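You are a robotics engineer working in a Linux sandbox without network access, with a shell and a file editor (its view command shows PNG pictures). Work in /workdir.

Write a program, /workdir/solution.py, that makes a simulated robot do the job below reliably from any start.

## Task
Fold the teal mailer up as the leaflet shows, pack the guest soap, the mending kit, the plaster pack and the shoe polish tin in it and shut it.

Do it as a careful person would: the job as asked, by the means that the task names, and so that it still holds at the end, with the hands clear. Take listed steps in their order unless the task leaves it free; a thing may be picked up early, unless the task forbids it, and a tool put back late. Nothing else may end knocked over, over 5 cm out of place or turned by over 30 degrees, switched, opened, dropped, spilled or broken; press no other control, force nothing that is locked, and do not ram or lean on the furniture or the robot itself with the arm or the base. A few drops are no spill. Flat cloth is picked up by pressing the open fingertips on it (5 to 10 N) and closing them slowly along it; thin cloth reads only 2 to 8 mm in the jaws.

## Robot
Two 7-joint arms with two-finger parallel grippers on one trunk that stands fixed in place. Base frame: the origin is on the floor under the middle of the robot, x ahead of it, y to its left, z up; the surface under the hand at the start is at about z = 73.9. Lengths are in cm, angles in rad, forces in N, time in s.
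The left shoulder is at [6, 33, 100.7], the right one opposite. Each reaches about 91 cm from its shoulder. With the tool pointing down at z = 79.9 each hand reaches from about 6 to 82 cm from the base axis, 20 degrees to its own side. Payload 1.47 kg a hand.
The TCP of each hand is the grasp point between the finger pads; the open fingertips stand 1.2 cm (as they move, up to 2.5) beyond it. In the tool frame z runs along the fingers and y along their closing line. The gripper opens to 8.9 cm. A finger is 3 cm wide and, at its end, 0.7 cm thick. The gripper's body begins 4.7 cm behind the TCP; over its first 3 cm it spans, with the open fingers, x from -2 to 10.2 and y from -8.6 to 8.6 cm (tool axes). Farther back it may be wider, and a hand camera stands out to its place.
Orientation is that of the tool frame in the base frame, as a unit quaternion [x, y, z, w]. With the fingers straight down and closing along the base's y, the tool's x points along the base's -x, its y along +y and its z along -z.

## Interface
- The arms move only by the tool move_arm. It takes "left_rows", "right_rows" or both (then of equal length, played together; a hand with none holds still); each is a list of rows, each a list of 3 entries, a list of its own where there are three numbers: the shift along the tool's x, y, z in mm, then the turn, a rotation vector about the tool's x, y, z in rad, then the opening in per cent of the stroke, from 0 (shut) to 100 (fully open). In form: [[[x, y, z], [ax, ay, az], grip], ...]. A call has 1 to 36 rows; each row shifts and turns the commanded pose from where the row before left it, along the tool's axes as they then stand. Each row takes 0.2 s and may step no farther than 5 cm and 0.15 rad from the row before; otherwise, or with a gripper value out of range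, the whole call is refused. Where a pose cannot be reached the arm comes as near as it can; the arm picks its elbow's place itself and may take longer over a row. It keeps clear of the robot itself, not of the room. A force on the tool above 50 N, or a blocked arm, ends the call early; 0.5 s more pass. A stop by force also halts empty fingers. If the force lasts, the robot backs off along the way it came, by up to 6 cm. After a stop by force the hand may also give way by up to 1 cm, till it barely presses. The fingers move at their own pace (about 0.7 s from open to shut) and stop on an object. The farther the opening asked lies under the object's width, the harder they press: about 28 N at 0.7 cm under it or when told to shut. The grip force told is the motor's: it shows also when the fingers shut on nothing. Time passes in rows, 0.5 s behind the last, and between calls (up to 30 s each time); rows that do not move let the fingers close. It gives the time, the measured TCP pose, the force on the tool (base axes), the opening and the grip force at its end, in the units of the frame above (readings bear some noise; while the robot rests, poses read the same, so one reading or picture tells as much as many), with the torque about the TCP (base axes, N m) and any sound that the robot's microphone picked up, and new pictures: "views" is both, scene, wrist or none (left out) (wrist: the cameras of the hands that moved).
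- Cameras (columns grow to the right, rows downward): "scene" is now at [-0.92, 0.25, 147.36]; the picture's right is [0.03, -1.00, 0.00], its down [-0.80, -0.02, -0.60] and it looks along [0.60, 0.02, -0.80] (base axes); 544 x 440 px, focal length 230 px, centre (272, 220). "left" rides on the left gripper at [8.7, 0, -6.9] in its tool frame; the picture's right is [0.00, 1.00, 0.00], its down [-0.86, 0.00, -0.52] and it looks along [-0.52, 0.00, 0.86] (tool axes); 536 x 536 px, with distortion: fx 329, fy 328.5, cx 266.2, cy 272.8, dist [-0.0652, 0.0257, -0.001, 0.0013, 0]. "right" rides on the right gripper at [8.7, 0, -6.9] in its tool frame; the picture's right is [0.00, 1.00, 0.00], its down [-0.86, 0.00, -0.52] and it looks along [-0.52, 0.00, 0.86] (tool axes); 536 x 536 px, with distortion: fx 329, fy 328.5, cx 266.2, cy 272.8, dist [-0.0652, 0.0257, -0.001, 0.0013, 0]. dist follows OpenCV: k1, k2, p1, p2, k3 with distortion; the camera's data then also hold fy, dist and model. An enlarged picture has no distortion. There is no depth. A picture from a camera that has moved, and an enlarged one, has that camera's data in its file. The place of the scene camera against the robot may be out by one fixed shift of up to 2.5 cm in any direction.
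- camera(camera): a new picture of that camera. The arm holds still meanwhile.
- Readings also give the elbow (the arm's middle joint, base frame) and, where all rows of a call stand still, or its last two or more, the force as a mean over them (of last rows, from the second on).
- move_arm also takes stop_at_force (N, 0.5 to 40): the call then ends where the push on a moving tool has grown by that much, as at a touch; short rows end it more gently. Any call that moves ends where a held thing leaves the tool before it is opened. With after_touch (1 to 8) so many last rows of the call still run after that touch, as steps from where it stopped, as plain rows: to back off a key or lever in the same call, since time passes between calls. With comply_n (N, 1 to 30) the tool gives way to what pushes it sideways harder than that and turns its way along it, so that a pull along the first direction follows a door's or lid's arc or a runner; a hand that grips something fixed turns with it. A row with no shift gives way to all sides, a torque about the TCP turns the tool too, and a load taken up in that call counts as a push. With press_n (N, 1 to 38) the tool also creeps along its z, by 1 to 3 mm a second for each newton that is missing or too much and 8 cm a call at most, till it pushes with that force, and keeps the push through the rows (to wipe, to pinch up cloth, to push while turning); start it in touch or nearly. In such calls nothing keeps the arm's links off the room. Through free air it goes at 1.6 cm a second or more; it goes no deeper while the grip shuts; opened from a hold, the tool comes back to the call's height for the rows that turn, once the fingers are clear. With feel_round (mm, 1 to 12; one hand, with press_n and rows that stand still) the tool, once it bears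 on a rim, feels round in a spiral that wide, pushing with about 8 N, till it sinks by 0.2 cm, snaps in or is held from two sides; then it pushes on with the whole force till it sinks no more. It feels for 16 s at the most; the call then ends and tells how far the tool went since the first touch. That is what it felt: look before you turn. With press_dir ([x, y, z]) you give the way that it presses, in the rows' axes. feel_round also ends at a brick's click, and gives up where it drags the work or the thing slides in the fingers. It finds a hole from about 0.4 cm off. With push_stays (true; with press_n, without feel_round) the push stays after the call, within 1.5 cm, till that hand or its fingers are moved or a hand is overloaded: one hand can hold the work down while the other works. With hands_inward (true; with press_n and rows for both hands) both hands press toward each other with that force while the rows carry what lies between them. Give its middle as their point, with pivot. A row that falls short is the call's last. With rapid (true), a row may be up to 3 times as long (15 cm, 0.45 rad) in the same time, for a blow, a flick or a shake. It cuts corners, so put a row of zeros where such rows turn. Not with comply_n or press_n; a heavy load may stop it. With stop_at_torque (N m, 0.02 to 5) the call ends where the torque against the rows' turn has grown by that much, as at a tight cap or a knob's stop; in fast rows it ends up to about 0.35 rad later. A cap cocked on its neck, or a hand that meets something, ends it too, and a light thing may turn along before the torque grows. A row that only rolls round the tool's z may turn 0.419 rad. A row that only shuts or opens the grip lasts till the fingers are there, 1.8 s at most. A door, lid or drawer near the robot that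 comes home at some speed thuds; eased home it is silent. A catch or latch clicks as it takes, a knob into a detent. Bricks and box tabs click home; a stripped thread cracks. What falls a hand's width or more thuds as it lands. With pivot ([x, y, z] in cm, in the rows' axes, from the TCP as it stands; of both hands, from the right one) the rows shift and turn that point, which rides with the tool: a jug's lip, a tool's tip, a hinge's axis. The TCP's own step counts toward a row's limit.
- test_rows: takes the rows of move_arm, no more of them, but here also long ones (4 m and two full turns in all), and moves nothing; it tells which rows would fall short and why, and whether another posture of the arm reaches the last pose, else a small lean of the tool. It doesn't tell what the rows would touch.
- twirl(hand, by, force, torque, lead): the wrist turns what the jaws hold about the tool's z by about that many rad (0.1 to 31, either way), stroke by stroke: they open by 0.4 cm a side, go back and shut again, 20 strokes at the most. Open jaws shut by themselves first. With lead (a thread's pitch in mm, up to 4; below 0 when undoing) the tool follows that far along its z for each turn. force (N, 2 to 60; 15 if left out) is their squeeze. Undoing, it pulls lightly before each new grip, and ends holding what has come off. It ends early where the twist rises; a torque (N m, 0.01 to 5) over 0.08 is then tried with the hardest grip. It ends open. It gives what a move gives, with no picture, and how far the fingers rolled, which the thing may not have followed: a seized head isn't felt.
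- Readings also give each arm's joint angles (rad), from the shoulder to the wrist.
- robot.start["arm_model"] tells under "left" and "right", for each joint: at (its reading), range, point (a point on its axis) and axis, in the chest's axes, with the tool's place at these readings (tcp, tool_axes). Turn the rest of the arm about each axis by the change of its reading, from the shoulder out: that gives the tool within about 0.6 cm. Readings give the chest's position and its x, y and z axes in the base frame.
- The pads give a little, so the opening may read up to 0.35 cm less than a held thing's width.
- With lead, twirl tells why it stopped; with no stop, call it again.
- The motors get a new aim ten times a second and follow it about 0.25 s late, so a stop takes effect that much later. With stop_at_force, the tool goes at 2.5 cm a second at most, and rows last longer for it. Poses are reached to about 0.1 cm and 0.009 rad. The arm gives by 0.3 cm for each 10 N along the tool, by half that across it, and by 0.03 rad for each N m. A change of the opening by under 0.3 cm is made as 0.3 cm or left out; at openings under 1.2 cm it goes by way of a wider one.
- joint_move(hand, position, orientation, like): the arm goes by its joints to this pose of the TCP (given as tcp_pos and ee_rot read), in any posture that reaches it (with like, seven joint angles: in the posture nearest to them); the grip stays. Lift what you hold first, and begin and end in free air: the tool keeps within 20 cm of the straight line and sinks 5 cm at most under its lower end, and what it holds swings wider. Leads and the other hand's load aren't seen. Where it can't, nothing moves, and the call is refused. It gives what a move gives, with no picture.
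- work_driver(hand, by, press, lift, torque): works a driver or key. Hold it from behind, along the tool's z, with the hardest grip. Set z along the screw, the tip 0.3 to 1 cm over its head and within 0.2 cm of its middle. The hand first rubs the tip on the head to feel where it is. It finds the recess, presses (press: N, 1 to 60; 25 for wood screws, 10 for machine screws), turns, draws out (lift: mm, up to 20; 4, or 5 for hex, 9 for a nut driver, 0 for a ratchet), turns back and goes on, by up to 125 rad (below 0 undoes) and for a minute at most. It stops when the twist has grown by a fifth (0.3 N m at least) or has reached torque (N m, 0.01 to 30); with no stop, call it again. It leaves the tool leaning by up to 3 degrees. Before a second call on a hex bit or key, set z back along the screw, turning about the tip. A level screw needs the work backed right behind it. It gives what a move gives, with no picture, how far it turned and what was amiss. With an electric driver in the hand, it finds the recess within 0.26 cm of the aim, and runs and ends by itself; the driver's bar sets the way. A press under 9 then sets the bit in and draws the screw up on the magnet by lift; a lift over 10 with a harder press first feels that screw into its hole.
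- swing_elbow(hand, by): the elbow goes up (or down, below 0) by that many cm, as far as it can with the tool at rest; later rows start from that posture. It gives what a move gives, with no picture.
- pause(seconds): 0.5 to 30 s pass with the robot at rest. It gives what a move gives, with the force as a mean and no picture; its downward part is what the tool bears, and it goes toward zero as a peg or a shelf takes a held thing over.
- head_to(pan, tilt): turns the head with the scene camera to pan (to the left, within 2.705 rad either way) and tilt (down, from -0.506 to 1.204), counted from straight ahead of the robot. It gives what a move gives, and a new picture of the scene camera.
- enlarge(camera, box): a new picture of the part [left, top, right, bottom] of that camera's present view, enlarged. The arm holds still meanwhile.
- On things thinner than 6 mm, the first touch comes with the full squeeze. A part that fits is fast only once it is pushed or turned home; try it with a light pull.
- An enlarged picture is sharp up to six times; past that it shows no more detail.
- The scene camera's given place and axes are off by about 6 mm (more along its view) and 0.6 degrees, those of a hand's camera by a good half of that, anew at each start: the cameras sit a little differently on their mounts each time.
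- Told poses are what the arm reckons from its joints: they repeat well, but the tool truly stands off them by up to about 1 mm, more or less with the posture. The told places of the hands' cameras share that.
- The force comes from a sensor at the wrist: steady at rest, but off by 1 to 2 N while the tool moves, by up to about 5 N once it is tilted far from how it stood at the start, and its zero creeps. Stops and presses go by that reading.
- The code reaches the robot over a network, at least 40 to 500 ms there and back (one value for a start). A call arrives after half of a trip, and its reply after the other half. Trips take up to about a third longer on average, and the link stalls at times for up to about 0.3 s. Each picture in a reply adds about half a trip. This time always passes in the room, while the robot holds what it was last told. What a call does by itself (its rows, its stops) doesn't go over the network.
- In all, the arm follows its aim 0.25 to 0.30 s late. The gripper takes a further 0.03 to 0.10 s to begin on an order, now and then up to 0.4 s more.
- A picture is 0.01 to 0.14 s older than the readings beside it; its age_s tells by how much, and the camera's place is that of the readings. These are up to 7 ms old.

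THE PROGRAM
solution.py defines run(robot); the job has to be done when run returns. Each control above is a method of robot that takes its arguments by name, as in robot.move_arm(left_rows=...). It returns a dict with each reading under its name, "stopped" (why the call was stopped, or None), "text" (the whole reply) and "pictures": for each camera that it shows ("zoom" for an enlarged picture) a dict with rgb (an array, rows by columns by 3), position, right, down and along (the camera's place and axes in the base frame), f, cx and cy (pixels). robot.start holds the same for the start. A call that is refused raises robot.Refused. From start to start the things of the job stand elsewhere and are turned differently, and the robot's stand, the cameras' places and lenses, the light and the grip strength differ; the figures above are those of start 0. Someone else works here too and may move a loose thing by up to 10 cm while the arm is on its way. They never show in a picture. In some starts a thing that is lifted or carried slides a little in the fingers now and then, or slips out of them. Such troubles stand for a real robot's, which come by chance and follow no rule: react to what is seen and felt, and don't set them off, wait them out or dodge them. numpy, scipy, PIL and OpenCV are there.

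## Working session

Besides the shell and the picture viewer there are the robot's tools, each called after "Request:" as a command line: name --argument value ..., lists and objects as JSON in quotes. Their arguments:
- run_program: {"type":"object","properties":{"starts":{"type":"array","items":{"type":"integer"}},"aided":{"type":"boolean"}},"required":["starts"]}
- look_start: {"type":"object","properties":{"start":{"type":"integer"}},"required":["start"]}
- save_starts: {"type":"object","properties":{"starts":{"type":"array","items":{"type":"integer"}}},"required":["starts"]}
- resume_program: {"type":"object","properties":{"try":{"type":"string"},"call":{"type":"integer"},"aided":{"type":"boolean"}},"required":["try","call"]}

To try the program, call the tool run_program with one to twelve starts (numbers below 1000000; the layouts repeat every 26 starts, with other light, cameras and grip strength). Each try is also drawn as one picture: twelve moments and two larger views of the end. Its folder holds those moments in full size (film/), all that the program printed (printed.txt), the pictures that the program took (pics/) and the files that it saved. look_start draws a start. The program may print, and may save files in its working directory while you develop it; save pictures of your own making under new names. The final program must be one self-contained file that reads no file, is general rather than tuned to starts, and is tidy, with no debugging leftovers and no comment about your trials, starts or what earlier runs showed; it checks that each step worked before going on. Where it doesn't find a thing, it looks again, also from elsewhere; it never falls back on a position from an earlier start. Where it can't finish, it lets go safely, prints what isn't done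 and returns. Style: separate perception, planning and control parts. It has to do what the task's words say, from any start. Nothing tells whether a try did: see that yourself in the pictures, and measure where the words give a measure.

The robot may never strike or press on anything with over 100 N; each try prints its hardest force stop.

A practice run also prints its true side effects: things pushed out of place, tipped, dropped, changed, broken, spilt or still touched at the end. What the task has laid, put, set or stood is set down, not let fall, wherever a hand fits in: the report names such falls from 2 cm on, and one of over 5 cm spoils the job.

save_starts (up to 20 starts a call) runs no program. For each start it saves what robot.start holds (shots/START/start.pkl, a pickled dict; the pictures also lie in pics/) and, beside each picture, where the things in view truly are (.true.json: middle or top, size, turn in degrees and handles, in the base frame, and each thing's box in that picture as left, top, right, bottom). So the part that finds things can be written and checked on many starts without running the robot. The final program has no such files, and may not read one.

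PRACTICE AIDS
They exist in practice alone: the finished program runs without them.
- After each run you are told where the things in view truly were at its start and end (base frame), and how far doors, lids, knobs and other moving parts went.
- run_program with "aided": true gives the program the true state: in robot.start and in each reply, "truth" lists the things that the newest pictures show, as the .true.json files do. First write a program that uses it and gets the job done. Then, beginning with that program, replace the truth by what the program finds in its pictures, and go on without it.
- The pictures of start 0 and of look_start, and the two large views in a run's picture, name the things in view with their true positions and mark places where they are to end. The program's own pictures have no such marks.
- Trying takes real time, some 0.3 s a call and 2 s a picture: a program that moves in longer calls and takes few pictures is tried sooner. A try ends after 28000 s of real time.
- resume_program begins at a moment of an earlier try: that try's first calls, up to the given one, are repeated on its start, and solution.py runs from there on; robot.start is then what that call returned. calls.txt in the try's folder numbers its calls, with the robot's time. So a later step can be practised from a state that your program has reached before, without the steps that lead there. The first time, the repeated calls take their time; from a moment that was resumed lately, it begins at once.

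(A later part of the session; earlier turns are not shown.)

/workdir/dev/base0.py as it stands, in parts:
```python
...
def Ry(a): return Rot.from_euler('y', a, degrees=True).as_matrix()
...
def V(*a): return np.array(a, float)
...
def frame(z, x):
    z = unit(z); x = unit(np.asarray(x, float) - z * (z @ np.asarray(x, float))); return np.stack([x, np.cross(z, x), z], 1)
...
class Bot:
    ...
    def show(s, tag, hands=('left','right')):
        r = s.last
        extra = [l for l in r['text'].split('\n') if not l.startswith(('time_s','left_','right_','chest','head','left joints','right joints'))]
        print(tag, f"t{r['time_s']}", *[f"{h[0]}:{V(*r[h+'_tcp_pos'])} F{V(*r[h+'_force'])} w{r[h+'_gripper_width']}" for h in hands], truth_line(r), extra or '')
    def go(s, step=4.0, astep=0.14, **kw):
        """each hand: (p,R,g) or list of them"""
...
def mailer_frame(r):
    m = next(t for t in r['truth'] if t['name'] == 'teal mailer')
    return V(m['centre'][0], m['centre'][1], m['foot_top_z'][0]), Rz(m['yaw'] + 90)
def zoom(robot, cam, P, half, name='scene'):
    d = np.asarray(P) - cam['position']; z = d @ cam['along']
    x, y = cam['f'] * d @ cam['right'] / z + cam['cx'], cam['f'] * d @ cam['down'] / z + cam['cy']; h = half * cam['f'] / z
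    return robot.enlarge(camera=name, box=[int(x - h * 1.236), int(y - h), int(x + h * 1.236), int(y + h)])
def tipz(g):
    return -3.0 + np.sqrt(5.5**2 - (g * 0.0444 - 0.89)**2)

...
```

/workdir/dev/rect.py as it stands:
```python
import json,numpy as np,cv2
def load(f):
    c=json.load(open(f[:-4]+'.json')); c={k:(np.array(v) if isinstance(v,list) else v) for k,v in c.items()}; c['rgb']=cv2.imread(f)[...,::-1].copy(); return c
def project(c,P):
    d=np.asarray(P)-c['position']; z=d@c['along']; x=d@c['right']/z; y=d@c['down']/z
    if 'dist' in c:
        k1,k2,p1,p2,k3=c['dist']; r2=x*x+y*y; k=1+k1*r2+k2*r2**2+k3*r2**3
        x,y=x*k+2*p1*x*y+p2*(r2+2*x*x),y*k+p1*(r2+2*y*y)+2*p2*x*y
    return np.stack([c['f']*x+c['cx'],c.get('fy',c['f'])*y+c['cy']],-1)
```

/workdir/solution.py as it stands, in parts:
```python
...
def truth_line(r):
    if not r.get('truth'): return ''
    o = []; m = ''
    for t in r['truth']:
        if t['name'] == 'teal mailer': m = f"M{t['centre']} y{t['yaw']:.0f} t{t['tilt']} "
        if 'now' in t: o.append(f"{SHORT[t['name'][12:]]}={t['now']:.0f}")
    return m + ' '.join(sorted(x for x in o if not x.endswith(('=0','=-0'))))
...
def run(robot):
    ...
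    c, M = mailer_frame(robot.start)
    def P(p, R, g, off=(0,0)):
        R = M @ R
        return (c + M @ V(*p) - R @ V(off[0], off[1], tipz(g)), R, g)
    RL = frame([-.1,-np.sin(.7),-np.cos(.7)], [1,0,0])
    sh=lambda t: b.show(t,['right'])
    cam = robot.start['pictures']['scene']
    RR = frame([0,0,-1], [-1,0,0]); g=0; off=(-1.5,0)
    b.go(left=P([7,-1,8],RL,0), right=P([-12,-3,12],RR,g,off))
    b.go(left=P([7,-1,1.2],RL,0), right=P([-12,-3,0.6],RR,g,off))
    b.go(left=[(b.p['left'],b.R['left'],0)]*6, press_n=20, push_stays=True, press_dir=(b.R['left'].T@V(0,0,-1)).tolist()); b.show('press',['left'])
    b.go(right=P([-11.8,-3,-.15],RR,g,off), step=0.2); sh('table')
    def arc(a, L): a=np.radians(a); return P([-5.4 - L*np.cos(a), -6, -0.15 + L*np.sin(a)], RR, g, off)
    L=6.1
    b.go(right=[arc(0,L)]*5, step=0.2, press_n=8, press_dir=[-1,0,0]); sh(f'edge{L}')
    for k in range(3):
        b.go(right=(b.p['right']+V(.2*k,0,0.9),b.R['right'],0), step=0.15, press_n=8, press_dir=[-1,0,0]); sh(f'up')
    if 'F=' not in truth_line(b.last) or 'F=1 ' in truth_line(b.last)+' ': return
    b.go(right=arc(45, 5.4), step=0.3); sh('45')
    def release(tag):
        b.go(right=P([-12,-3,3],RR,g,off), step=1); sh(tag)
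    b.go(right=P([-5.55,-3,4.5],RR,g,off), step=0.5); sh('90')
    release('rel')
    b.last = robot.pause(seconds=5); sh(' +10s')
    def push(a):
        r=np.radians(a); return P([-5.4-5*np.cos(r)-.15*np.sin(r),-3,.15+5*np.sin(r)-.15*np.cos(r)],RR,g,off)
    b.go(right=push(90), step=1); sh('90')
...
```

Request:
run_program --starts '[0]' --aided true

```text
start 0: the program ran to its end; ended at 77 s after 23 calls; force stops 0; side effects: guest mailer is still touched; guest mailer back is still touched; picture: runs/011_start0/film.png
truly, at the start (base frame, cm): teal mailer middle [50.1, 3.7, 74.0], turned -86.0 degrees; guest soap middle [52.0, 36.0, 74.8], turned 112.0 degrees; teal mailer inside top [50.5, 3.7, 74.2], turned -86.0 degrees; mending kit middle [61.9, 24.0, 74.7], turned 136.0 degrees; plaster pack middle [44.0, -29.6, 74.7], turned -74.0 degrees; shoe polish tin middle [64.4, -31.6, 74.7], turned -98.0 degrees; teal mailer left inner wall middle [48.8, 23.0, 74.0], turned to 0.0 degrees (shut 90.0, open 0.0); teal mailer left wall top middle [49.0, 19.7, 74.0], turned to 0.0 degrees (shut 90.0, open 0.0); teal mailer left outer wall middle [49.2, 16.3, 74.0], turned to -0.0 degrees (shut 90.0, open 0.0); teal mailer left front ear middle [41.0, 14.7, 74.0], turned to -0.0 degrees (shut 90.0, open 0.0); teal mailer left back ear middle [57.6, 15.9, 74.0], turned to 0.0 degrees (shut 90.0, open 0.0); teal mailer left lid wing middle [66.1, 15.5, 74.0], turned to 0.0 degrees (shut 90.0, open 0.0); teal mailer front wall middle [41.7, 3.1, 74.0], turned to 0.0 degrees (shut 90.0, open 0.0); teal mailer right front ear middle [42.7, -8.5, 74.0], turned to -0.0 degrees (shut 90.0, open 0.0); teal mailer back wall middle [58.6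, 4.3, 74.0], turned to -0.0 degrees (shut 90.0, open 0.0); teal mailer right wall top middle [51.3, -12.3, 74.0], turned to 0.0 degrees (shut 90.0, open 0.0)
truly, at the end (base frame, cm): teal mailer middle [51.9, 3.5, 74.0], turned -82.0 degrees; guest soap middle [52.0, 36.0, 74.8], turned 112.0 degrees; teal mailer inside top [52.3, 3.5, 74.2], turned -82.0 degrees; mending kit middle [61.9, 24.0, 74.7], turned 136.0 degrees; plaster pack middle [44.0, -29.6, 74.7], turned -74.0 degrees; teal mailer back wall middle [60.3, 4.6, 74.0], turned to -0.0 degrees (shut 90.0, open 0.0); teal mailer front wall middle [43.6, 2.3, 74.7], turned to 12.7 degrees (shut 90.0, open 0.0); teal mailer lid middle [68.5, 5.7, 74.0], turned to 0.0 degrees (shut 90.0, open 0.0); teal mailer left back ear middle [58.5, 16.1, 74.0], turned to 0.1 degrees (shut 90.0, open 0.0); teal mailer right front ear middle [45.3, -9.2, 74.7], turned to 0.0 degrees (shut 90.0, open 0.0); teal mailer right back ear middle [61.7, -6.9, 74.0], turned to 0.2 degrees (shut 90.0, open 0.0); teal mailer left outer wall middle [50.1, 16.0, 74.0], turned to 0.6 degrees (shut 90.0, open 0.0); teal mailer left lid wing middle [67.0, 16.3, 74.0], turned to 0.1 degrees (shut 90.0, open 0.0); teal mailer right outer wall middle [53.6, -9.1, 74.0], turned to 0.6 degrees (shut 90.0, open 0.0); teal mailer left front ear middle [42.1, 13.8, 74.7], turned to 0.0 degrees (shut 90.0, open 0.0); teal mailer right lid wing middle [69.9, -4.8, 74.0], turned to 0.0 degrees (shut 90.0, open 0.0)
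truly, parts that move: teal mailer left inner wall turns from 90 (shut) to 0 (open) degrees: 0 at the start, 0 to 0 on the way, 0 at the end; teal mailer left wall top turns from 90 (shut) to 0 (open) degrees: 0 at the start, 0 to 0 on the way, 0 at the end; teal mailer left outer wall turns from 90 (shut) to 0 (open) degrees: -0 at the start, -0 to 1.8 on the way, 0.6 at the end; teal mailer left front ear turns from 90 (shut) to 0 (open) degrees: -0 at the start, -0 to -0 on the way, 0 at the end; teal mailer left back ear turns from 90 (shut) to 0 (open) degrees: 0 at the start, 0 to 0.1 on the way, 0.1 at the end; teal mailer left lid wing turns from 90 (shut) to 0 (open) degrees: 0 at the start, 0 to 0.1 on the way, 0.1 at the end; teal mailer front wall turns from 90 (shut) to 0 (open) degrees: 0 at the start, 0 to 12.7 on the way, 12.7 at the end; teal mailer right front ear turns from 90 (shut) to 0 (open) degrees: -0 at the start, -0 to -0 on the way, 0 at the end
press t9.9 l:[57.36  4.7  76.24] F[-7.1  4.7 21.1] w0.0 M[50.3, 3.6, 74.0] y-86 t0  
table t11.4 r:[36.98 -0.23 76.27] F[-1.4 -1.   4.3] w0.0 M[50.3, 3.6, 74.0] y-86 t0  
edge6.1 t16.2 r:[38.69 -2.83 76.3 ] F[-8.   3.   5.4] w0.0 M[51.0, 3.0, 74.0] y-82 t0  
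up t18.4 r:[38.84 -3.09 76.76] F[-6.7  0.8 -0.4] w0.0 M[51.1, 2.9, 74.1] y-82 t1 B=2 
up t20.6 r:[38.98 -3.13 77.65] F[-8.4  0.6 -0.2] w0.0 M[51.1, 2.9, 74.4] y-81 t4 B=4 F=1 lOUT=1 rOUT=1 
up t22.8 r:[39.1  -3.14 78.53] F[-8.3  0.5 -0.4] w0.0 M[51.2, 2.9, 74.6] y-81 t7 B=7 F=3 lOUT=1 rOUT=1 
45 t24.9 r:[39.49 -3.21 79.96] F[-15.2  -3.7   1.9] w0.0 M[51.3, 2.9, 75.0] y-81 t10 B=10 F=6 lOUT=2 rOUT=2 
90 t27.6 r:[43.91  0.13 81.2 ] F[ 0.   0.1 -0.1] w0.0 M[52.0, 3.5, 74.0] y-82 t0 F=13 lOUT=1 rOUT=1 
rel t29.8 r:[37.5  -0.27 79.61] F[0.  0.1 0.1] w0.0 M[52.0, 3.5, 74.0] y-82 t0 F=13 lOUT=1 rOUT=1 
 +10s t35.6 r:[37.54 -0.26 79.62] F[-0.1  0.1  0. ] w0.0 M[52.0, 3.5, 74.0] y-82 t0 F=13 lOUT=1 rOUT=1 
90 t37.8 r:[43.92  0.18 81.87] F[ 0.1  0.  -0.4] w0.0 M[51.9, 3.5, 74.0] y-82 t0 F=13 lOUT=1 rOUT=1 
 +10s t43.6 r:[43.87  0.18 81.86] F[ 0.  -0.2 -0.2] w0.0 M[51.9, 3.5, 74.0] y-82 t0 F=13 lOUT=1 rOUT=1 
rel t45.9 r:[37.49 -0.26 79.6 ] F[0.2 0.  0.1] w0.0 M[51.9, 3.5, 74.0] y-82 t0 F=13 lOUT=1 rOUT=1 
110 t48.5 r:[45.63  0.23 81.6 ] F[0.1 0.3 0.5] w0.0 M[51.9, 3.5, 74.0] y-82 t0 F=13 lOUT=1 rOUT=1 
rel t50.5 r:[41.41  0.03 81.12] F[0.2 0.2 0.2] w0.0 M[51.9, 3.5, 74.0] y-82 t0 F=13 lOUT=1 rOUT=1 
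130 t52.7 r:[47.11  0.38 80.82] F[-0.1  0.2  0.4] w0.0 M[51.9, 3.5, 74.0] y-82 t0 F=13 lOUT=1 rOUT=1 
rel t55.1 r:[41.37 -0.03 81.09] F[-0.1  0.   0. ] w0.0 M[51.9, 3.5, 74.0] y-82 t0 F=13 lOUT=1 rOUT=1 
150 t57.7 r:[48.26  0.51 79.55] F[ 0.4 -0.1  0.1] w0.0 M[51.9, 3.5, 74.0] y-82 t0 F=13 lOUT=1 rOUT=1 
rel t60.5 r:[41.42  0.03 81.14] F[0.4 0.1 0.2] w0.0 M[51.9, 3.5, 74.0] y-82 t0 F=13 lOUT=1 rOUT=1 
 +30s t76.3 r:[41.44  0.02 81.13] F[0.4 0.5 0.2] w0.0 M[51.9, 3.5, 74.0] y-82 t0 F=13 lOUT=1 rOUT=1 
108.67631435394287
```

```bash
cd /workdir; python3 - <<'E'
t=open('solution.py').read()
t=t.replace(", -6, ",", -3, ").replace("[7,-1,8]","[1,-1,8]").replace("[7,-1,1.2]","[1,-1,1.4]")
t=t.replace("    if 'F=' not in truth_line(b.last) or 'F=1 ' in truth_line(b.last)+' ': return\n","    if [t['now'] for t in b.last['truth'] if 'front wall' in t['name']][0]<15: return\n")
open('solution.py','w').write(t)
E
```

```text
(no output)
```

Request:
run_program --starts '[0]' --aided true

```text
start 0: the program ran to its end; ended at 20 s after 8 calls; force stops 0; side effects: guest mailer is still touched; picture: runs/012_start0/film.png
truly, at the start (base frame, cm): teal mailer middle [50.1, 3.7, 74.0], turned -86.0 degrees; guest soap middle [52.0, 36.0, 74.8], turned 112.0 degrees; teal mailer inside top [50.5, 3.7, 74.2], turned -86.0 degrees; mending kit middle [61.9, 24.0, 74.7], turned 136.0 degrees; plaster pack middle [44.0, -29.6, 74.7], turned -74.0 degrees; shoe polish tin middle [64.4, -31.6, 74.7], turned -98.0 degrees; teal mailer left inner wall middle [48.8, 23.0, 74.0], turned to 0.0 degrees (shut 90.0, open 0.0); teal mailer left wall top middle [49.0, 19.7, 74.0], turned to 0.0 degrees (shut 90.0, open 0.0); teal mailer left outer wall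 middle [49.2, 16.3, 74.0], turned to -0.0 degrees (shut 90.0, open 0.0); teal mailer left front ear middle [41.0, 14.7, 74.0], turned to -0.0 degrees (shut 90.0, open 0.0); teal mailer left back ear middle [57.6, 15.9, 74.0], turned to 0.0 degrees (shut 90.0, open 0.0); teal mailer left lid wing middle [66.1, 15.5, 74.0], turned to 0.0 degrees (shut 90.0, open 0.0); teal mailer front wall middle [41.7, 3.1, 74.0], turned to 0.0 degrees (shut 90.0, open 0.0); teal mailer right front ear middle [42.7, -8.5, 74.0], turned to -0.0 degrees (shut 90.0, open 0.0); teal mailer back wall middle [58.6, 4.3, 74.0], turned to -0.0 degrees (shut 90.0, open 0.0); teal mailer right wall top middle [51.3, -12.3, 74.0], turned to 0.0 degrees (shut 90.0, open 0.0)
truly, at the end (base frame, cm): teal mailer middle [50.7, 3.6, 74.0], turned -85.0 degrees; guest soap middle [52.0, 36.0, 74.8], turned 112.0 degrees; teal mailer inside top [51.1, 3.6, 74.2], turned -85.0 degrees; mending kit middle [61.9, 24.0, 74.7], turned 136.0 degrees; plaster pack middle [44.0, -29.6, 74.7], turned -74.0 degrees; teal mailer front wall middle [42.3, 2.9, 74.0], turned to 0.0 degrees (shut 90.0, open 0.0); teal mailer back wall middle [59.1, 4.3, 74.0], turned to 0.0 degrees (shut 90.0, open 0.0); teal mailer right front ear middle [43.4, -8.7, 74.0], turned to 0.0 degrees (shut 90.0, open 0.0); teal mailer left outer wall middle [49.6, 16.2, 74.0], turned to 0.0 degrees (shut 90.0, open 0.0); teal mailer left back ear middle [58.0, 15.9, 74.0], turned to 0.0 degrees (shut 90.0, open 0.0); teal mailer right outer wall middle [51.7, -9.0, 74.0], turned to 0.0 degrees (shut 90.0, open 0.0); teal mailer right back ear middle [59.9, -7.3, 74.0], turned to 0.0 degrees (shut 90.0, open 0.0); teal mailer left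 front ear middle [41.4, 14.5, 74.0], turned to 0.0 degrees (shut 90.0, open 0.0); teal mailer left wall top middle [49.4, 19.6, 74.0], turned to -0.0 degrees (shut 90.0, open 0.0); teal mailer lid middle [67.4, 5.0, 74.0], turned to -0.0 degrees (shut 90.0, open 0.0); teal mailer right wall top middle [52.0, -12.4, 74.0], turned to -0.0 degrees (shut 90.0, open 0.0)
truly, parts that move: teal mailer left inner wall turns from 90 (shut) to 0 (open) degrees: 0 at the start, 0 to 0 on the way, 0 at the end; teal mailer left wall top turns from 90 (shut) to 0 (open) degrees: 0 at the start, 0 to 0 on the way, -0 at the end; teal mailer left outer wall turns from 90 (shut) to 0 (open) degrees: -0 at the start, -0 to -0 on the way, 0 at the end; teal mailer left front ear turns from 90 (shut) to 0 (open) degrees: -0 at the start, -0 to -0 on the way, 0 at the end; teal mailer left back ear turns from 90 (shut) to 0 (open) degrees: 0 at the start, 0 to 0 on the way, 0 at the end; teal mailer left lid wing turns from 90 (shut) to 0 (open) degrees: 0 at the start, 0 to 0 on the way, 0 at the end; teal mailer front wall turns from 90 (shut) to 0 (open) degrees: 0 at the start, 0 to 3.6 on the way, 0 at the end; teal mailer right front ear turns from 90 (shut) to 0 (open) degrees: -0 at the start, -0 to -0 on the way, 0 at the end
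press t9.7 l:[51.34  4.35 76.25] F[-5.9  5.5 20.6] w0.0 M[50.2, 3.6, 74.0] y-86 t0  
table t11.3 r:[37.01 -0.23 76.29] F[-2.  -1.2  4.2] w0.0 M[50.2, 3.6, 74.0] y-86 t0  
edge6.1 t13.3 r:[37.49 -0.12 76.29] F[-7.  -2.   6.7] w0.0 M[50.2, 3.6, 74.0] y-86 t0  
up t15.5 r:[37.75 -0.2  76.69] F[-6.1 -1.4 -1.5] w0.0 M[50.5, 3.6, 74.0] y-86 t0 F=4 
up t17.7 r:[38.75 -0.16 77.97] F[ 0.2 -0.5  0.3] w0.0 M[50.7, 3.6, 74.0] y-85 t0  
up t19.9 r:[41.36  0.05 78.77] F[ 0.   0.1 -0.2] w0.0 M[50.7, 3.6, 74.0] y-85 t0
```

```bash
cd /workdir
cat dev/base0.py > solution.py; cat >> solution.py <<'E'
def run(robot):
    t0=time.time()
    b = Bot(robot)
    c, M = mailer_frame(robot.start)
    def P(p, R, g, off=(0,0)):
        R = M @ R
        return (c + M @ V(*p) - R @ V(off[0], off[1], tipz(g)), R, g)
    RL = frame([0,0,-1], [1,0,0])
    sh=lambda t: b.show(t,['right'])
    cam = robot.start['pictures']['scene']
    g=0; off=(-1.5,0)
    def RR(t): return Ry(-t) @ frame([0,0,-1], [-1,0,0])
    b.go(left=P([3,5,8],RL,60), right=P([-18,-7,12],RR(30),g,off))
    b.go(left=P([3,5,1],RL,60))
    b.go(left=P([3,5,-0.1],RL,60),step=.2); b.show('press',['left'])
    b.go(left=P([-1,5,-0.1],RL,60),step=.5); b.show('drag',['left'])
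    c, M = mailer_frame(b.last)
    b.go(right=P([-12.5,-7,-1],RR(35),g,off)); sh('below')
    b.go(right=P([-10.9,-7,-1],RR(35),g,off)); sh('below')
    def push(a):
        r=np.radians(a); return P([-5.4-5*np.cos(r)-.15*np.sin(r),-7,.15+5*np.sin(r)-.15*np.cos(r)],RR(35),g,off)
    for a in (0,5,10,15,20,30,45,60):
        b.go(right=[push(a)]*3, step=1); sh(a)
    b.go(right=[push(x) for x in range(60,-1,-10)], step=1); sh(f'rel')
    lo=0
    for a in (90,110,130,150):
        b.go(right=[push(x) for x in range(lo,a+1,10)]+[push(a)]*2, step=1); sh(f'{a}')
        lo=a-80
        b.go(right=[push(x) for x in range(a,lo-1,-10)], step=1); sh(f'rel')
    b.last = robot.pause(seconds=15); sh(' +15s')
    zoom(robot, cam, c, 20)
    print(time.time()-t0)
E
```

```text
(no output)
```

Request:
run_program --starts '[0]' --aided true

```text
start 0: the program ran to its end; ended at 68 s after 25 calls; force stops 0; side effects: guest mailer is still touched; picture: runs/013_start0/film.png
truly, at the start (base frame, cm): teal mailer middle [50.1, 3.7, 74.0], turned -86.0 degrees; guest soap middle [52.0, 36.0, 74.8], turned 112.0 degrees; teal mailer inside top [50.5, 3.7, 74.2], turned -86.0 degrees; mending kit middle [61.9, 24.0, 74.7], turned 136.0 degrees; plaster pack middle [44.0, -29.6, 74.7], turned -74.0 degrees; shoe polish tin middle [64.4, -31.6, 74.7], turned -98.0 degrees; teal mailer left inner wall middle [48.8, 23.0, 74.0], turned to 0.0 degrees (shut 90.0, open 0.0); teal mailer left wall top middle [49.0, 19.7, 74.0], turned to 0.0 degrees (shut 90.0, open 0.0); teal mailer left outer wall middle [49.2, 16.3, 74.0], turned to -0.0 degrees (shut 90.0, open 0.0); teal mailer left front ear middle [41.0, 14.7, 74.0], turned to -0.0 degrees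 (shut 90.0, open 0.0); teal mailer left back ear middle [57.6, 15.9, 74.0], turned to 0.0 degrees (shut 90.0, open 0.0); teal mailer left lid wing middle [66.1, 15.5, 74.0], turned to 0.0 degrees (shut 90.0, open 0.0); teal mailer front wall middle [41.7, 3.1, 74.0], turned to 0.0 degrees (shut 90.0, open 0.0); teal mailer right front ear middle [42.7, -8.5, 74.0], turned to -0.0 degrees (shut 90.0, open 0.0); teal mailer back wall middle [58.6, 4.3, 74.0], turned to -0.0 degrees (shut 90.0, open 0.0); teal mailer right wall top middle [51.3, -12.3, 74.0], turned to 0.0 degrees (shut 90.0, open 0.0)
truly, at the end (base frame, cm): teal mailer middle [48.3, 3.5, 74.0], turned -77.0 degrees; guest soap middle [52.0, 36.0, 74.8], turned 112.0 degrees; teal mailer inside top [48.7, 3.6, 74.2], turned -77.0 degrees; mending kit middle [61.9, 24.3, 74.7], turned 136.0 degrees; plaster pack middle [44.0, -29.6, 74.7], turned -74.0 degrees; shoe polish tin middle [64.4, -31.6, 74.7], turned -98.0 degrees; teal mailer front wall middle [40.5, 1.7, 75.6], turned to 30.9 degrees (shut 90.0, open 0.0); teal mailer left outer wall middle [45.5, 15.8, 74.0], turned to 0.5 degrees (shut 90.0, open 0.0); teal mailer right front ear middle [43.1, -9.6, 75.5], turned to 0.0 degrees (shut 90.0, open 0.0); teal mailer back wall middle [56.5, 5.3, 74.0], turned to 0.0 degrees (shut 90.0, open 0.0); teal mailer left back ear middle [53.9, 16.6, 74.0], turned to 0.3 degrees (shut 90.0, open 0.0); teal mailer left wall top middle [44.8, 19.1, 74.1], turned to -0.0 degrees (shut 90.0, open 0.0); teal mailer left front ear middle [38.0, 13.1, 75.5], turned to 0.0 degrees (shut 90.0, open 0.0); teal mailer left inner wall middle [44.1, 22.4, 74.1], turned to -0.0 degrees (shut 90.0, open 0.0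); teal mailer right outer wall middle [51.0, -8.9, 74.0], turned to 0.1 degrees (shut 90.0, open 0.0); teal mailer lid middle [64.6, 7.1, 74.0], turned to -0.0 degrees (shut 90.0, open 0.0)
truly, parts that move: teal mailer left inner wall turns from 90 (shut) to 0 (open) degrees: 0 at the start, 0 to 0 on the way, -0 at the end; teal mailer left wall top turns from 90 (shut) to 0 (open) degrees: 0 at the start, 0 to 0 on the way, -0 at the end; teal mailer left outer wall turns from 90 (shut) to 0 (open) degrees: -0 at the start, -0 to 1 on the way, 0.5 at the end; teal mailer left front ear turns from 90 (shut) to 0 (open) degrees: -0 at the start, -0 to -0 on the way, 0 at the end; teal mailer left back ear turns from 90 (shut) to 0 (open) degrees: 0 at the start, 0 to 0.3 on the way, 0.3 at the end; teal mailer left lid wing turns from 90 (shut) to 0 (open) degrees: 0 at the start, 0 to 0.2 on the way, 0.2 at the end; teal mailer front wall turns from 90 (shut) to 0 (open) degrees: 0 at the start, 0 to 64.1 on the way, 30.9 at the end; teal mailer right front ear turns from 90 (shut) to 0 (open) degrees: -0 at the start, -0 to -0 on the way, 0 at the end
press t8.6 l:[52.72  8.83 76.36] F[-2.7  0.6  6.6] w5.32 M[50.1, 3.7, 74.0] y-86 t0  
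drag t11.2 l:[49.08  8.61 76.37] F[ 2.7 -0.3  6.6] w5.32 M[47.1, 3.3, 74.0] y-85 t0  
below t12.8 r:[32.63 -4.93 74.06] F[-0.1 -0.3  0.6] w0.0 M[47.0, 3.4, 74.0] y-85 t0  
below t13.9 r:[34.24 -4.86 74.07] F[-0.5 -0.4  1. ] w0.0 M[47.0, 3.4, 74.0] y-85 t0  
0 t15.5 r:[34.52 -5.   74.91] F[-3.4 -2.  -1.8] w0.0 M[47.2, 3.4, 74.0] y-84 t0 F=7 
5 t16.9 r:[34.56 -5.   75.36] F[-2.9 -1.5 -1.9] w0.0 M[47.2, 3.4, 74.1] y-84 t1 B=1 F=9 
10 t18.3 r:[34.61 -4.96 75.8 ] F[-2.6 -0.5 -2.4] w0.0 M[47.2, 3.4, 74.2] y-84 t2 B=2 F=11 
15 t19.6 r:[34.7  -4.97 76.22] F[-2.8 -1.  -2.2] w0.0 M[47.2, 3.4, 74.3] y-84 t3 B=3 F=12 lOUT=1 
20 t21.1 r:[34.79 -4.93 76.61] F[-3.6 -2.3 -2.6] w0.0 M[47.2, 3.4, 74.4] y-84 t3 B=3 F=14 lOUT=1 
30 t22.4 r:[35.07 -4.93 77.41] F[-4.3 -2.7 -2.3] w0.0 M[47.3, 3.4, 74.4] y-84 t4 B=4 F=20 lOUT=1 
45 t24.0 r:[35.91 -4.89 78.48] F[-4.  -2.  -2.1] w0.0 M[47.4, 3.3, 74.3] y-84 t3 B=3 F=34 lOUT=1 
60 t25.7 r:[36.93 -4.75 79.32] F[-3.5 -2.  -1.5] w0.0 M[47.4, 3.3, 74.2] y-83 t2 B=2 F=49 lOUT=1 
rel t28.0 r:[34.68 -4.8  75.11] F[-0.4  0.   0.3] w0.0 M[47.3, 3.3, 74.0] y-84 t0 F=22 lOUT=1 
90 t31.1 r:[39.47 -4.65 80.05] F[-3.2 -2.6 -1.3] w0.0 M[48.3, 3.4, 74.1] y-78 t1 B=1 F=64 
rel t33.7 r:[34.84 -4.79 75.97] F[0.3 0.  1. ] w0.0 M[48.3, 3.5, 74.0] y-77 t0 F=31 
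110 t37.1 r:[41.27 -4.29 79.97] F[-0.3  0.   1. ] w0.0 M[48.3, 3.5, 74.0] y-77 t0 F=31 
rel t39.7 r:[35.28 -4.75 77.54] F[ 0.1 -0.3  0.4] w0.0 M[48.3, 3.5, 74.0] y-77 t0 F=31 
130 t43.1 r:[42.82 -4.18 79.12] F[-0.2  0.   0.5] w0.0 M[48.3, 3.5, 74.0] y-77 t0 F=31 
rel t45.6 r:[36.4  -4.7  78.97] F[ 0.  -0.1  0.7] w0.0 M[48.3, 3.5, 74.0] y-77 t0 F=31 
150 t49.0 r:[43.95 -4.07 77.87] F[-0.2  0.2  1. ] w0.0 M[48.3, 3.5, 74.0] y-77 t0 F=31 
rel t51.6 r:[37.88 -4.62 79.83] F[-0.2  0.   0.8] w0.0 M[48.3, 3.5, 74.0] y-77 t0 F=31 
 +15s t67.4 r:[37.86 -4.6  79.87] F[-0.2  0.3  1.2] w0.0 M[48.3, 3.5, 74.0] y-77 t0 F=31 
86.58190608024597
```

```bash
cd /workdir; python3 - <<'E'
t=open('solution.py').read()
t=t.replace("[3,5,","[3.5,3,").replace("[-1,5,","[-.5,3,").replace(",-7,",",-3,")
t=t.replace("    c, M = mailer_frame(b.last)\n","    b.go(left=P([-.5,3,-0.75],RL,60),step=.2); b.show('press',['left'])\n    c, M = mailer_frame(b.last)\n")
a=t.index("    def push(a)"); 
t=t[:a]+'''    def push(a):
        r=np.radians(a); return P([-5.4-4.5*np.cos(r)-.15*np.sin(r),-3,.15+4.5*np.sin(r)-.15*np.cos(r)],RR(45),g,off if a<135 else (1.5,0))
    lo=0
    for a in (90,110,130,150,170):
        b.go(right=[push(x) for x in range(lo,a+1,10)]+[push(a)]*2, step=1); sh(f'{a}')
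        if a==150: zoom(robot, cam, c, 20)
        lo=a-80
        b.go(right=[push(x) for x in range(a,lo-1,-10)], step=1); sh(f'rel')
    b.go(right=push(60), step=1); sh(f'rel')
    b.last = robot.pause(seconds=15); sh(' +15s')
    zoom(robot, cam, c, 20)
    print(time.time()-t0)
'''
t=t.replace("RR(35)","RR(45)").replace("RR(30)","RR(45)")
open('solution.py','w').write(t)
E
```

```text
(no output)
```

Request:
run_program --starts '[0]' --aided true

```text
start 0: the program ran to its end; ended at 66 s after 21 calls; force stops 1, the hardest at 50 N; side effects: guest mailer is still touched; picture: runs/014_start0/film.png
truly, at the start (base frame, cm): teal mailer middle [50.1, 3.7, 74.0], turned -86.0 degrees; guest soap middle [52.0, 36.0, 74.8], turned 112.0 degrees; teal mailer inside top [50.5, 3.7, 74.2], turned -86.0 degrees; mending kit middle [61.9, 24.0, 74.7], turned 136.0 degrees; plaster pack middle [44.0, -29.6, 74.7], turned -74.0 degrees; shoe polish tin middle [64.4, -31.6, 74.7], turned -98.0 degrees; teal mailer left inner wall middle [48.8, 23.0, 74.0], turned to 0.0 degrees (shut 90.0, open 0.0); teal mailer left wall top middle [49.0, 19.7, 74.0], turned to 0.0 degrees (shut 90.0, open 0.0); teal mailer left outer wall middle [49.2, 16.3, 74.0], turned to -0.0 degrees (shut 90.0, open 0.0); teal mailer left front ear middle [41.0, 14.7, 74.0], turned to -0.0 degrees (shut 90.0, open 0.0); teal mailer left back ear middle [57.6, 15.9, 74.0], turned to 0.0 degrees (shut 90.0, open 0.0); teal mailer left lid wing middle [66.1, 15.5, 74.0], turned to 0.0 degrees (shut 90.0, open 0.0); teal mailer front wall middle [41.7, 3.1, 74.0], turned to 0.0 degrees (shut 90.0, open 0.0); teal mailer right front ear middle [42.7, -8.5,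 74.0], turned to -0.0 degrees (shut 90.0, open 0.0); teal mailer back wall middle [58.6, 4.3, 74.0], turned to -0.0 degrees (shut 90.0, open 0.0); teal mailer right wall top middle [51.3, -12.3, 74.0], turned to 0.0 degrees (shut 90.0, open 0.0)
truly, at the end (base frame, cm): teal mailer middle [48.0, 3.3, 74.0], turned -83.0 degrees; guest soap middle [52.0, 36.0, 74.8], turned 112.0 degrees; teal mailer inside top [48.4, 3.4, 74.2], turned -83.0 degrees; mending kit middle [61.9, 24.0, 74.7], turned 136.0 degrees; shoe polish tin middle [64.4, -31.6, 74.7], turned -98.0 degrees; teal mailer front wall middle [42.1, 2.6, 77.0], turned to 80.4 degrees (shut 90.0, open 0.0); teal mailer back wall middle [56.4, 4.4, 74.0], turned to 0.0 degrees (shut 90.0, open 0.0); teal mailer left outer wall middle [46.3, 15.9, 74.0], turned to 0.6 degrees (shut 90.0, open 0.0); teal mailer right front ear middle [43.3, -9.0, 76.8], turned to -8.3 degrees (shut 90.0, open 0.0); teal mailer left back ear middle [54.7, 15.9, 74.0], turned to 0.0 degrees (shut 90.0, open 0.0); teal mailer left front ear middle [40.3, 14.0, 76.8], turned to -8.3 degrees (shut 90.0, open 0.0); teal mailer left wall top middle [45.9, 19.2, 74.1], turned to -0.0 degrees (shut 90.0, open 0.0); teal mailer lid middle [64.6, 5.5, 74.0], turned to -0.0 degrees (shut 90.0, open 0.0); teal mailer right back ear middle [57.7, -7.1, 74.0], turned to 0.2 degrees (shut 90.0, open 0.0); teal mailer right outer wall middle [49.6, -9.2, 74.0], turned to 0.4 degrees (shut 90.0, open 0.0); teal mailer left lid wing middle [63.2, 16.1, 74.0], turned to 0.0 degrees (shut 90.0, open 0.0)
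truly, parts that move: teal mailer left inner wall turns from 90 (shut) to 0 (open) degrees: 0 at the start, 0 to 0 on the way, 0 at the end; teal mailer left wall top turns from 90 (shut) to 0 (open) degrees: 0 at the start, 0 to 0 on the way, -0 at the end; teal mailer left outer wall turns from 90 (shut) to 0 (open) degrees: -0 at the start, -0 to 0.7 on the way, 0.6 at the end; teal mailer left front ear turns from 90 (shut) to 0 (open) degrees: -0 at the start, -12.3 to -0 on the way, -8.3 at the end; teal mailer left back ear turns from 90 (shut) to 0 (open) degrees: 0 at the start, 0 to 0 on the way, 0 at the end; teal mailer left lid wing turns from 90 (shut) to 0 (open) degrees: 0 at the start, 0 to 0 on the way, 0 at the end; teal mailer front wall turns from 90 (shut) to 0 (open) degrees: 0 at the start, 0 to 140.9 on the way, 80.4 at the end; teal mailer right front ear turns from 90 (shut) to 0 (open) degrees: -0 at the start, -12.3 to -0 on the way, -8.3 at the end
press t8.5 l:[53.42  6.88 76.35] F[-2.8  1.5  6.4] w5.32 M[50.1, 3.7, 74.0] y-86 t0  
drag t11.1 l:[49.68  6.61 76.38] F[ 2.8 -0.3  5.5] w5.32 M[47.0, 3.3, 74.0] y-85 t0  
press t12.7 l:[49.65  6.53 76.32] F[-1.5  2.7 17.1] w5.48 M[47.0, 3.3, 74.0] y-85 t0  
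below t14.3 r:[32.03 -1.   73.53] F[-0.5  0.2  0.8] w0.0 M[47.0, 3.3, 74.0] y-85 t0  
below t15.3 r:[33.59 -0.94 73.57] F[-0.6  0.   0.6] w0.0 M[47.0, 3.3, 74.0] y-85 t0  
90 t18.7 r:[38.71 -0.46 79.25] F[-4.8 -0.4  1.5] w0.0 M[47.2, 3.2, 74.0] y-84 t0 F=84 
rel t21.2 r:[34.66 -0.81 75.38] F[-0.5  0.6  0.9] w0.0 M[47.2, 3.2, 74.0] y-84 t0 F=42 
110 t24.6 r:[40.36 -0.22 79.16] F[-3.5  0.1  3. ] w0.0 M[47.2, 3.2, 74.0] y-84 t0 F=104 
rel t27.2 r:[35.13 -0.78 76.83] F[-1.1  0.1  0.9] w0.0 M[47.2, 3.2, 74.0] y-84 t0 F=53 
130 t30.6 r:[41.89 -0.1  78.49] F[-3.   1.6  4.3] w0.0 M[47.2, 3.2, 74.0] y-84 t0 F=125 
rel t33.1 r:[36.16 -0.76 78.05] F[-0.5  0.3  0.7] w0.0 M[47.2, 3.2, 74.0] y-84 t0 F=65 
150 t37.1 r:[44.62  0.04 79.33] F[-9.3 -2.3  7. ] w0.0 M[47.4, 3.2, 74.0] y-83 t0 F=141 lFE=-12 rFE=-12 
rel t40.7 r:[37.42 -0.62 78.93] F[-0.6  0.1  0.5] w0.0 M[47.4, 3.2, 74.0] y-83 t0 F=76 lFE=-1 rFE=-1 
170 t44.4 r:[45.23  0.23 79.44] F[-2.6  0.6  5.8] w0.0 M[47.9, 3.3, 74.0] y-83 t0 F=140 lFE=-12 lOUT=1 rFE=-12 ['stops so far: 1, the hardest at 50 N', 'stopped in row 15 (left hand): the force on the tool passed its limit at 50 N (the readings are from after the stop); the commanded pose is now the measured one']
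rel t48.0 r:[38.85 -0.53 79.04] F[-0.3  0.2  1.2] w0.0 M[48.0, 3.3, 74.0] y-83 t0 F=80 lFE=-8 lOUT=1 rFE=-8 ['stops so far: 1, the hardest at 50 N']
rel t49.4 r:[36.65 -0.73 78.36] F[-0.2  0.   1.4] w0.0 M[48.0, 3.3, 74.0] y-83 t0 F=80 lFE=-8 lOUT=1 rFE=-8 ['stops so far: 1, the hardest at 50 N']
 +15s t65.2 r:[36.63 -0.73 78.35] F[-0.4  0.2  1.2] w0.0 M[48.0, 3.3, 74.0] y-83 t0 F=80 lFE=-8 lOUT=1 rFE=-8 ['stops so far: 1, the hardest at 50 N']
81.84057235717773
```

```bash
cd /workdir
cat > /tmp/a.py <<'E'
import sys; sys.path.insert(0,'dev')
from rect import *
import pickle
ims=[]
for s in range(26):
    d=pickle.load(open(f'shots/{s}/start.pkl','rb')); c=d['pictures']['scene']
    m=json.load(open(f'shots/{s}/pics/000_scene.true.json'))['things'][0]
    S=2.2; X,Y=np.meshgrid(np.arange(115,15,-1/S),np.arange(70,-70,-1/S),indexing='ij')
    q=project(c,np.stack([X,Y,0*X+m['foot_top_z'][0]],-1)).astype(np.float32)
    im=cv2.remap(c['rgb'],q[...,0],q[...,1],cv2.INTER_LINEAR)
    for x in (30,40,50,60): cv2.line(im,(int(67*S),int((115-x)*S)),(int(73*S),int((115-x)*S)),(255,0,0) if x==50 else (255,255,0),1)
    cv2.putText(im,str(s),(3,16),0,0.6,(255,0,0),2); ims.append(im)
while len(ims)%6: ims.append(ims[0]*0)
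cv2.imwrite('/tmp/a.png',np.vstack([np.hstack(ims[i:i+6]) for i in range(0,len(ims),6)])[...,::-1])
E
python3 /tmp/a.py
```

```text
(no output)
```

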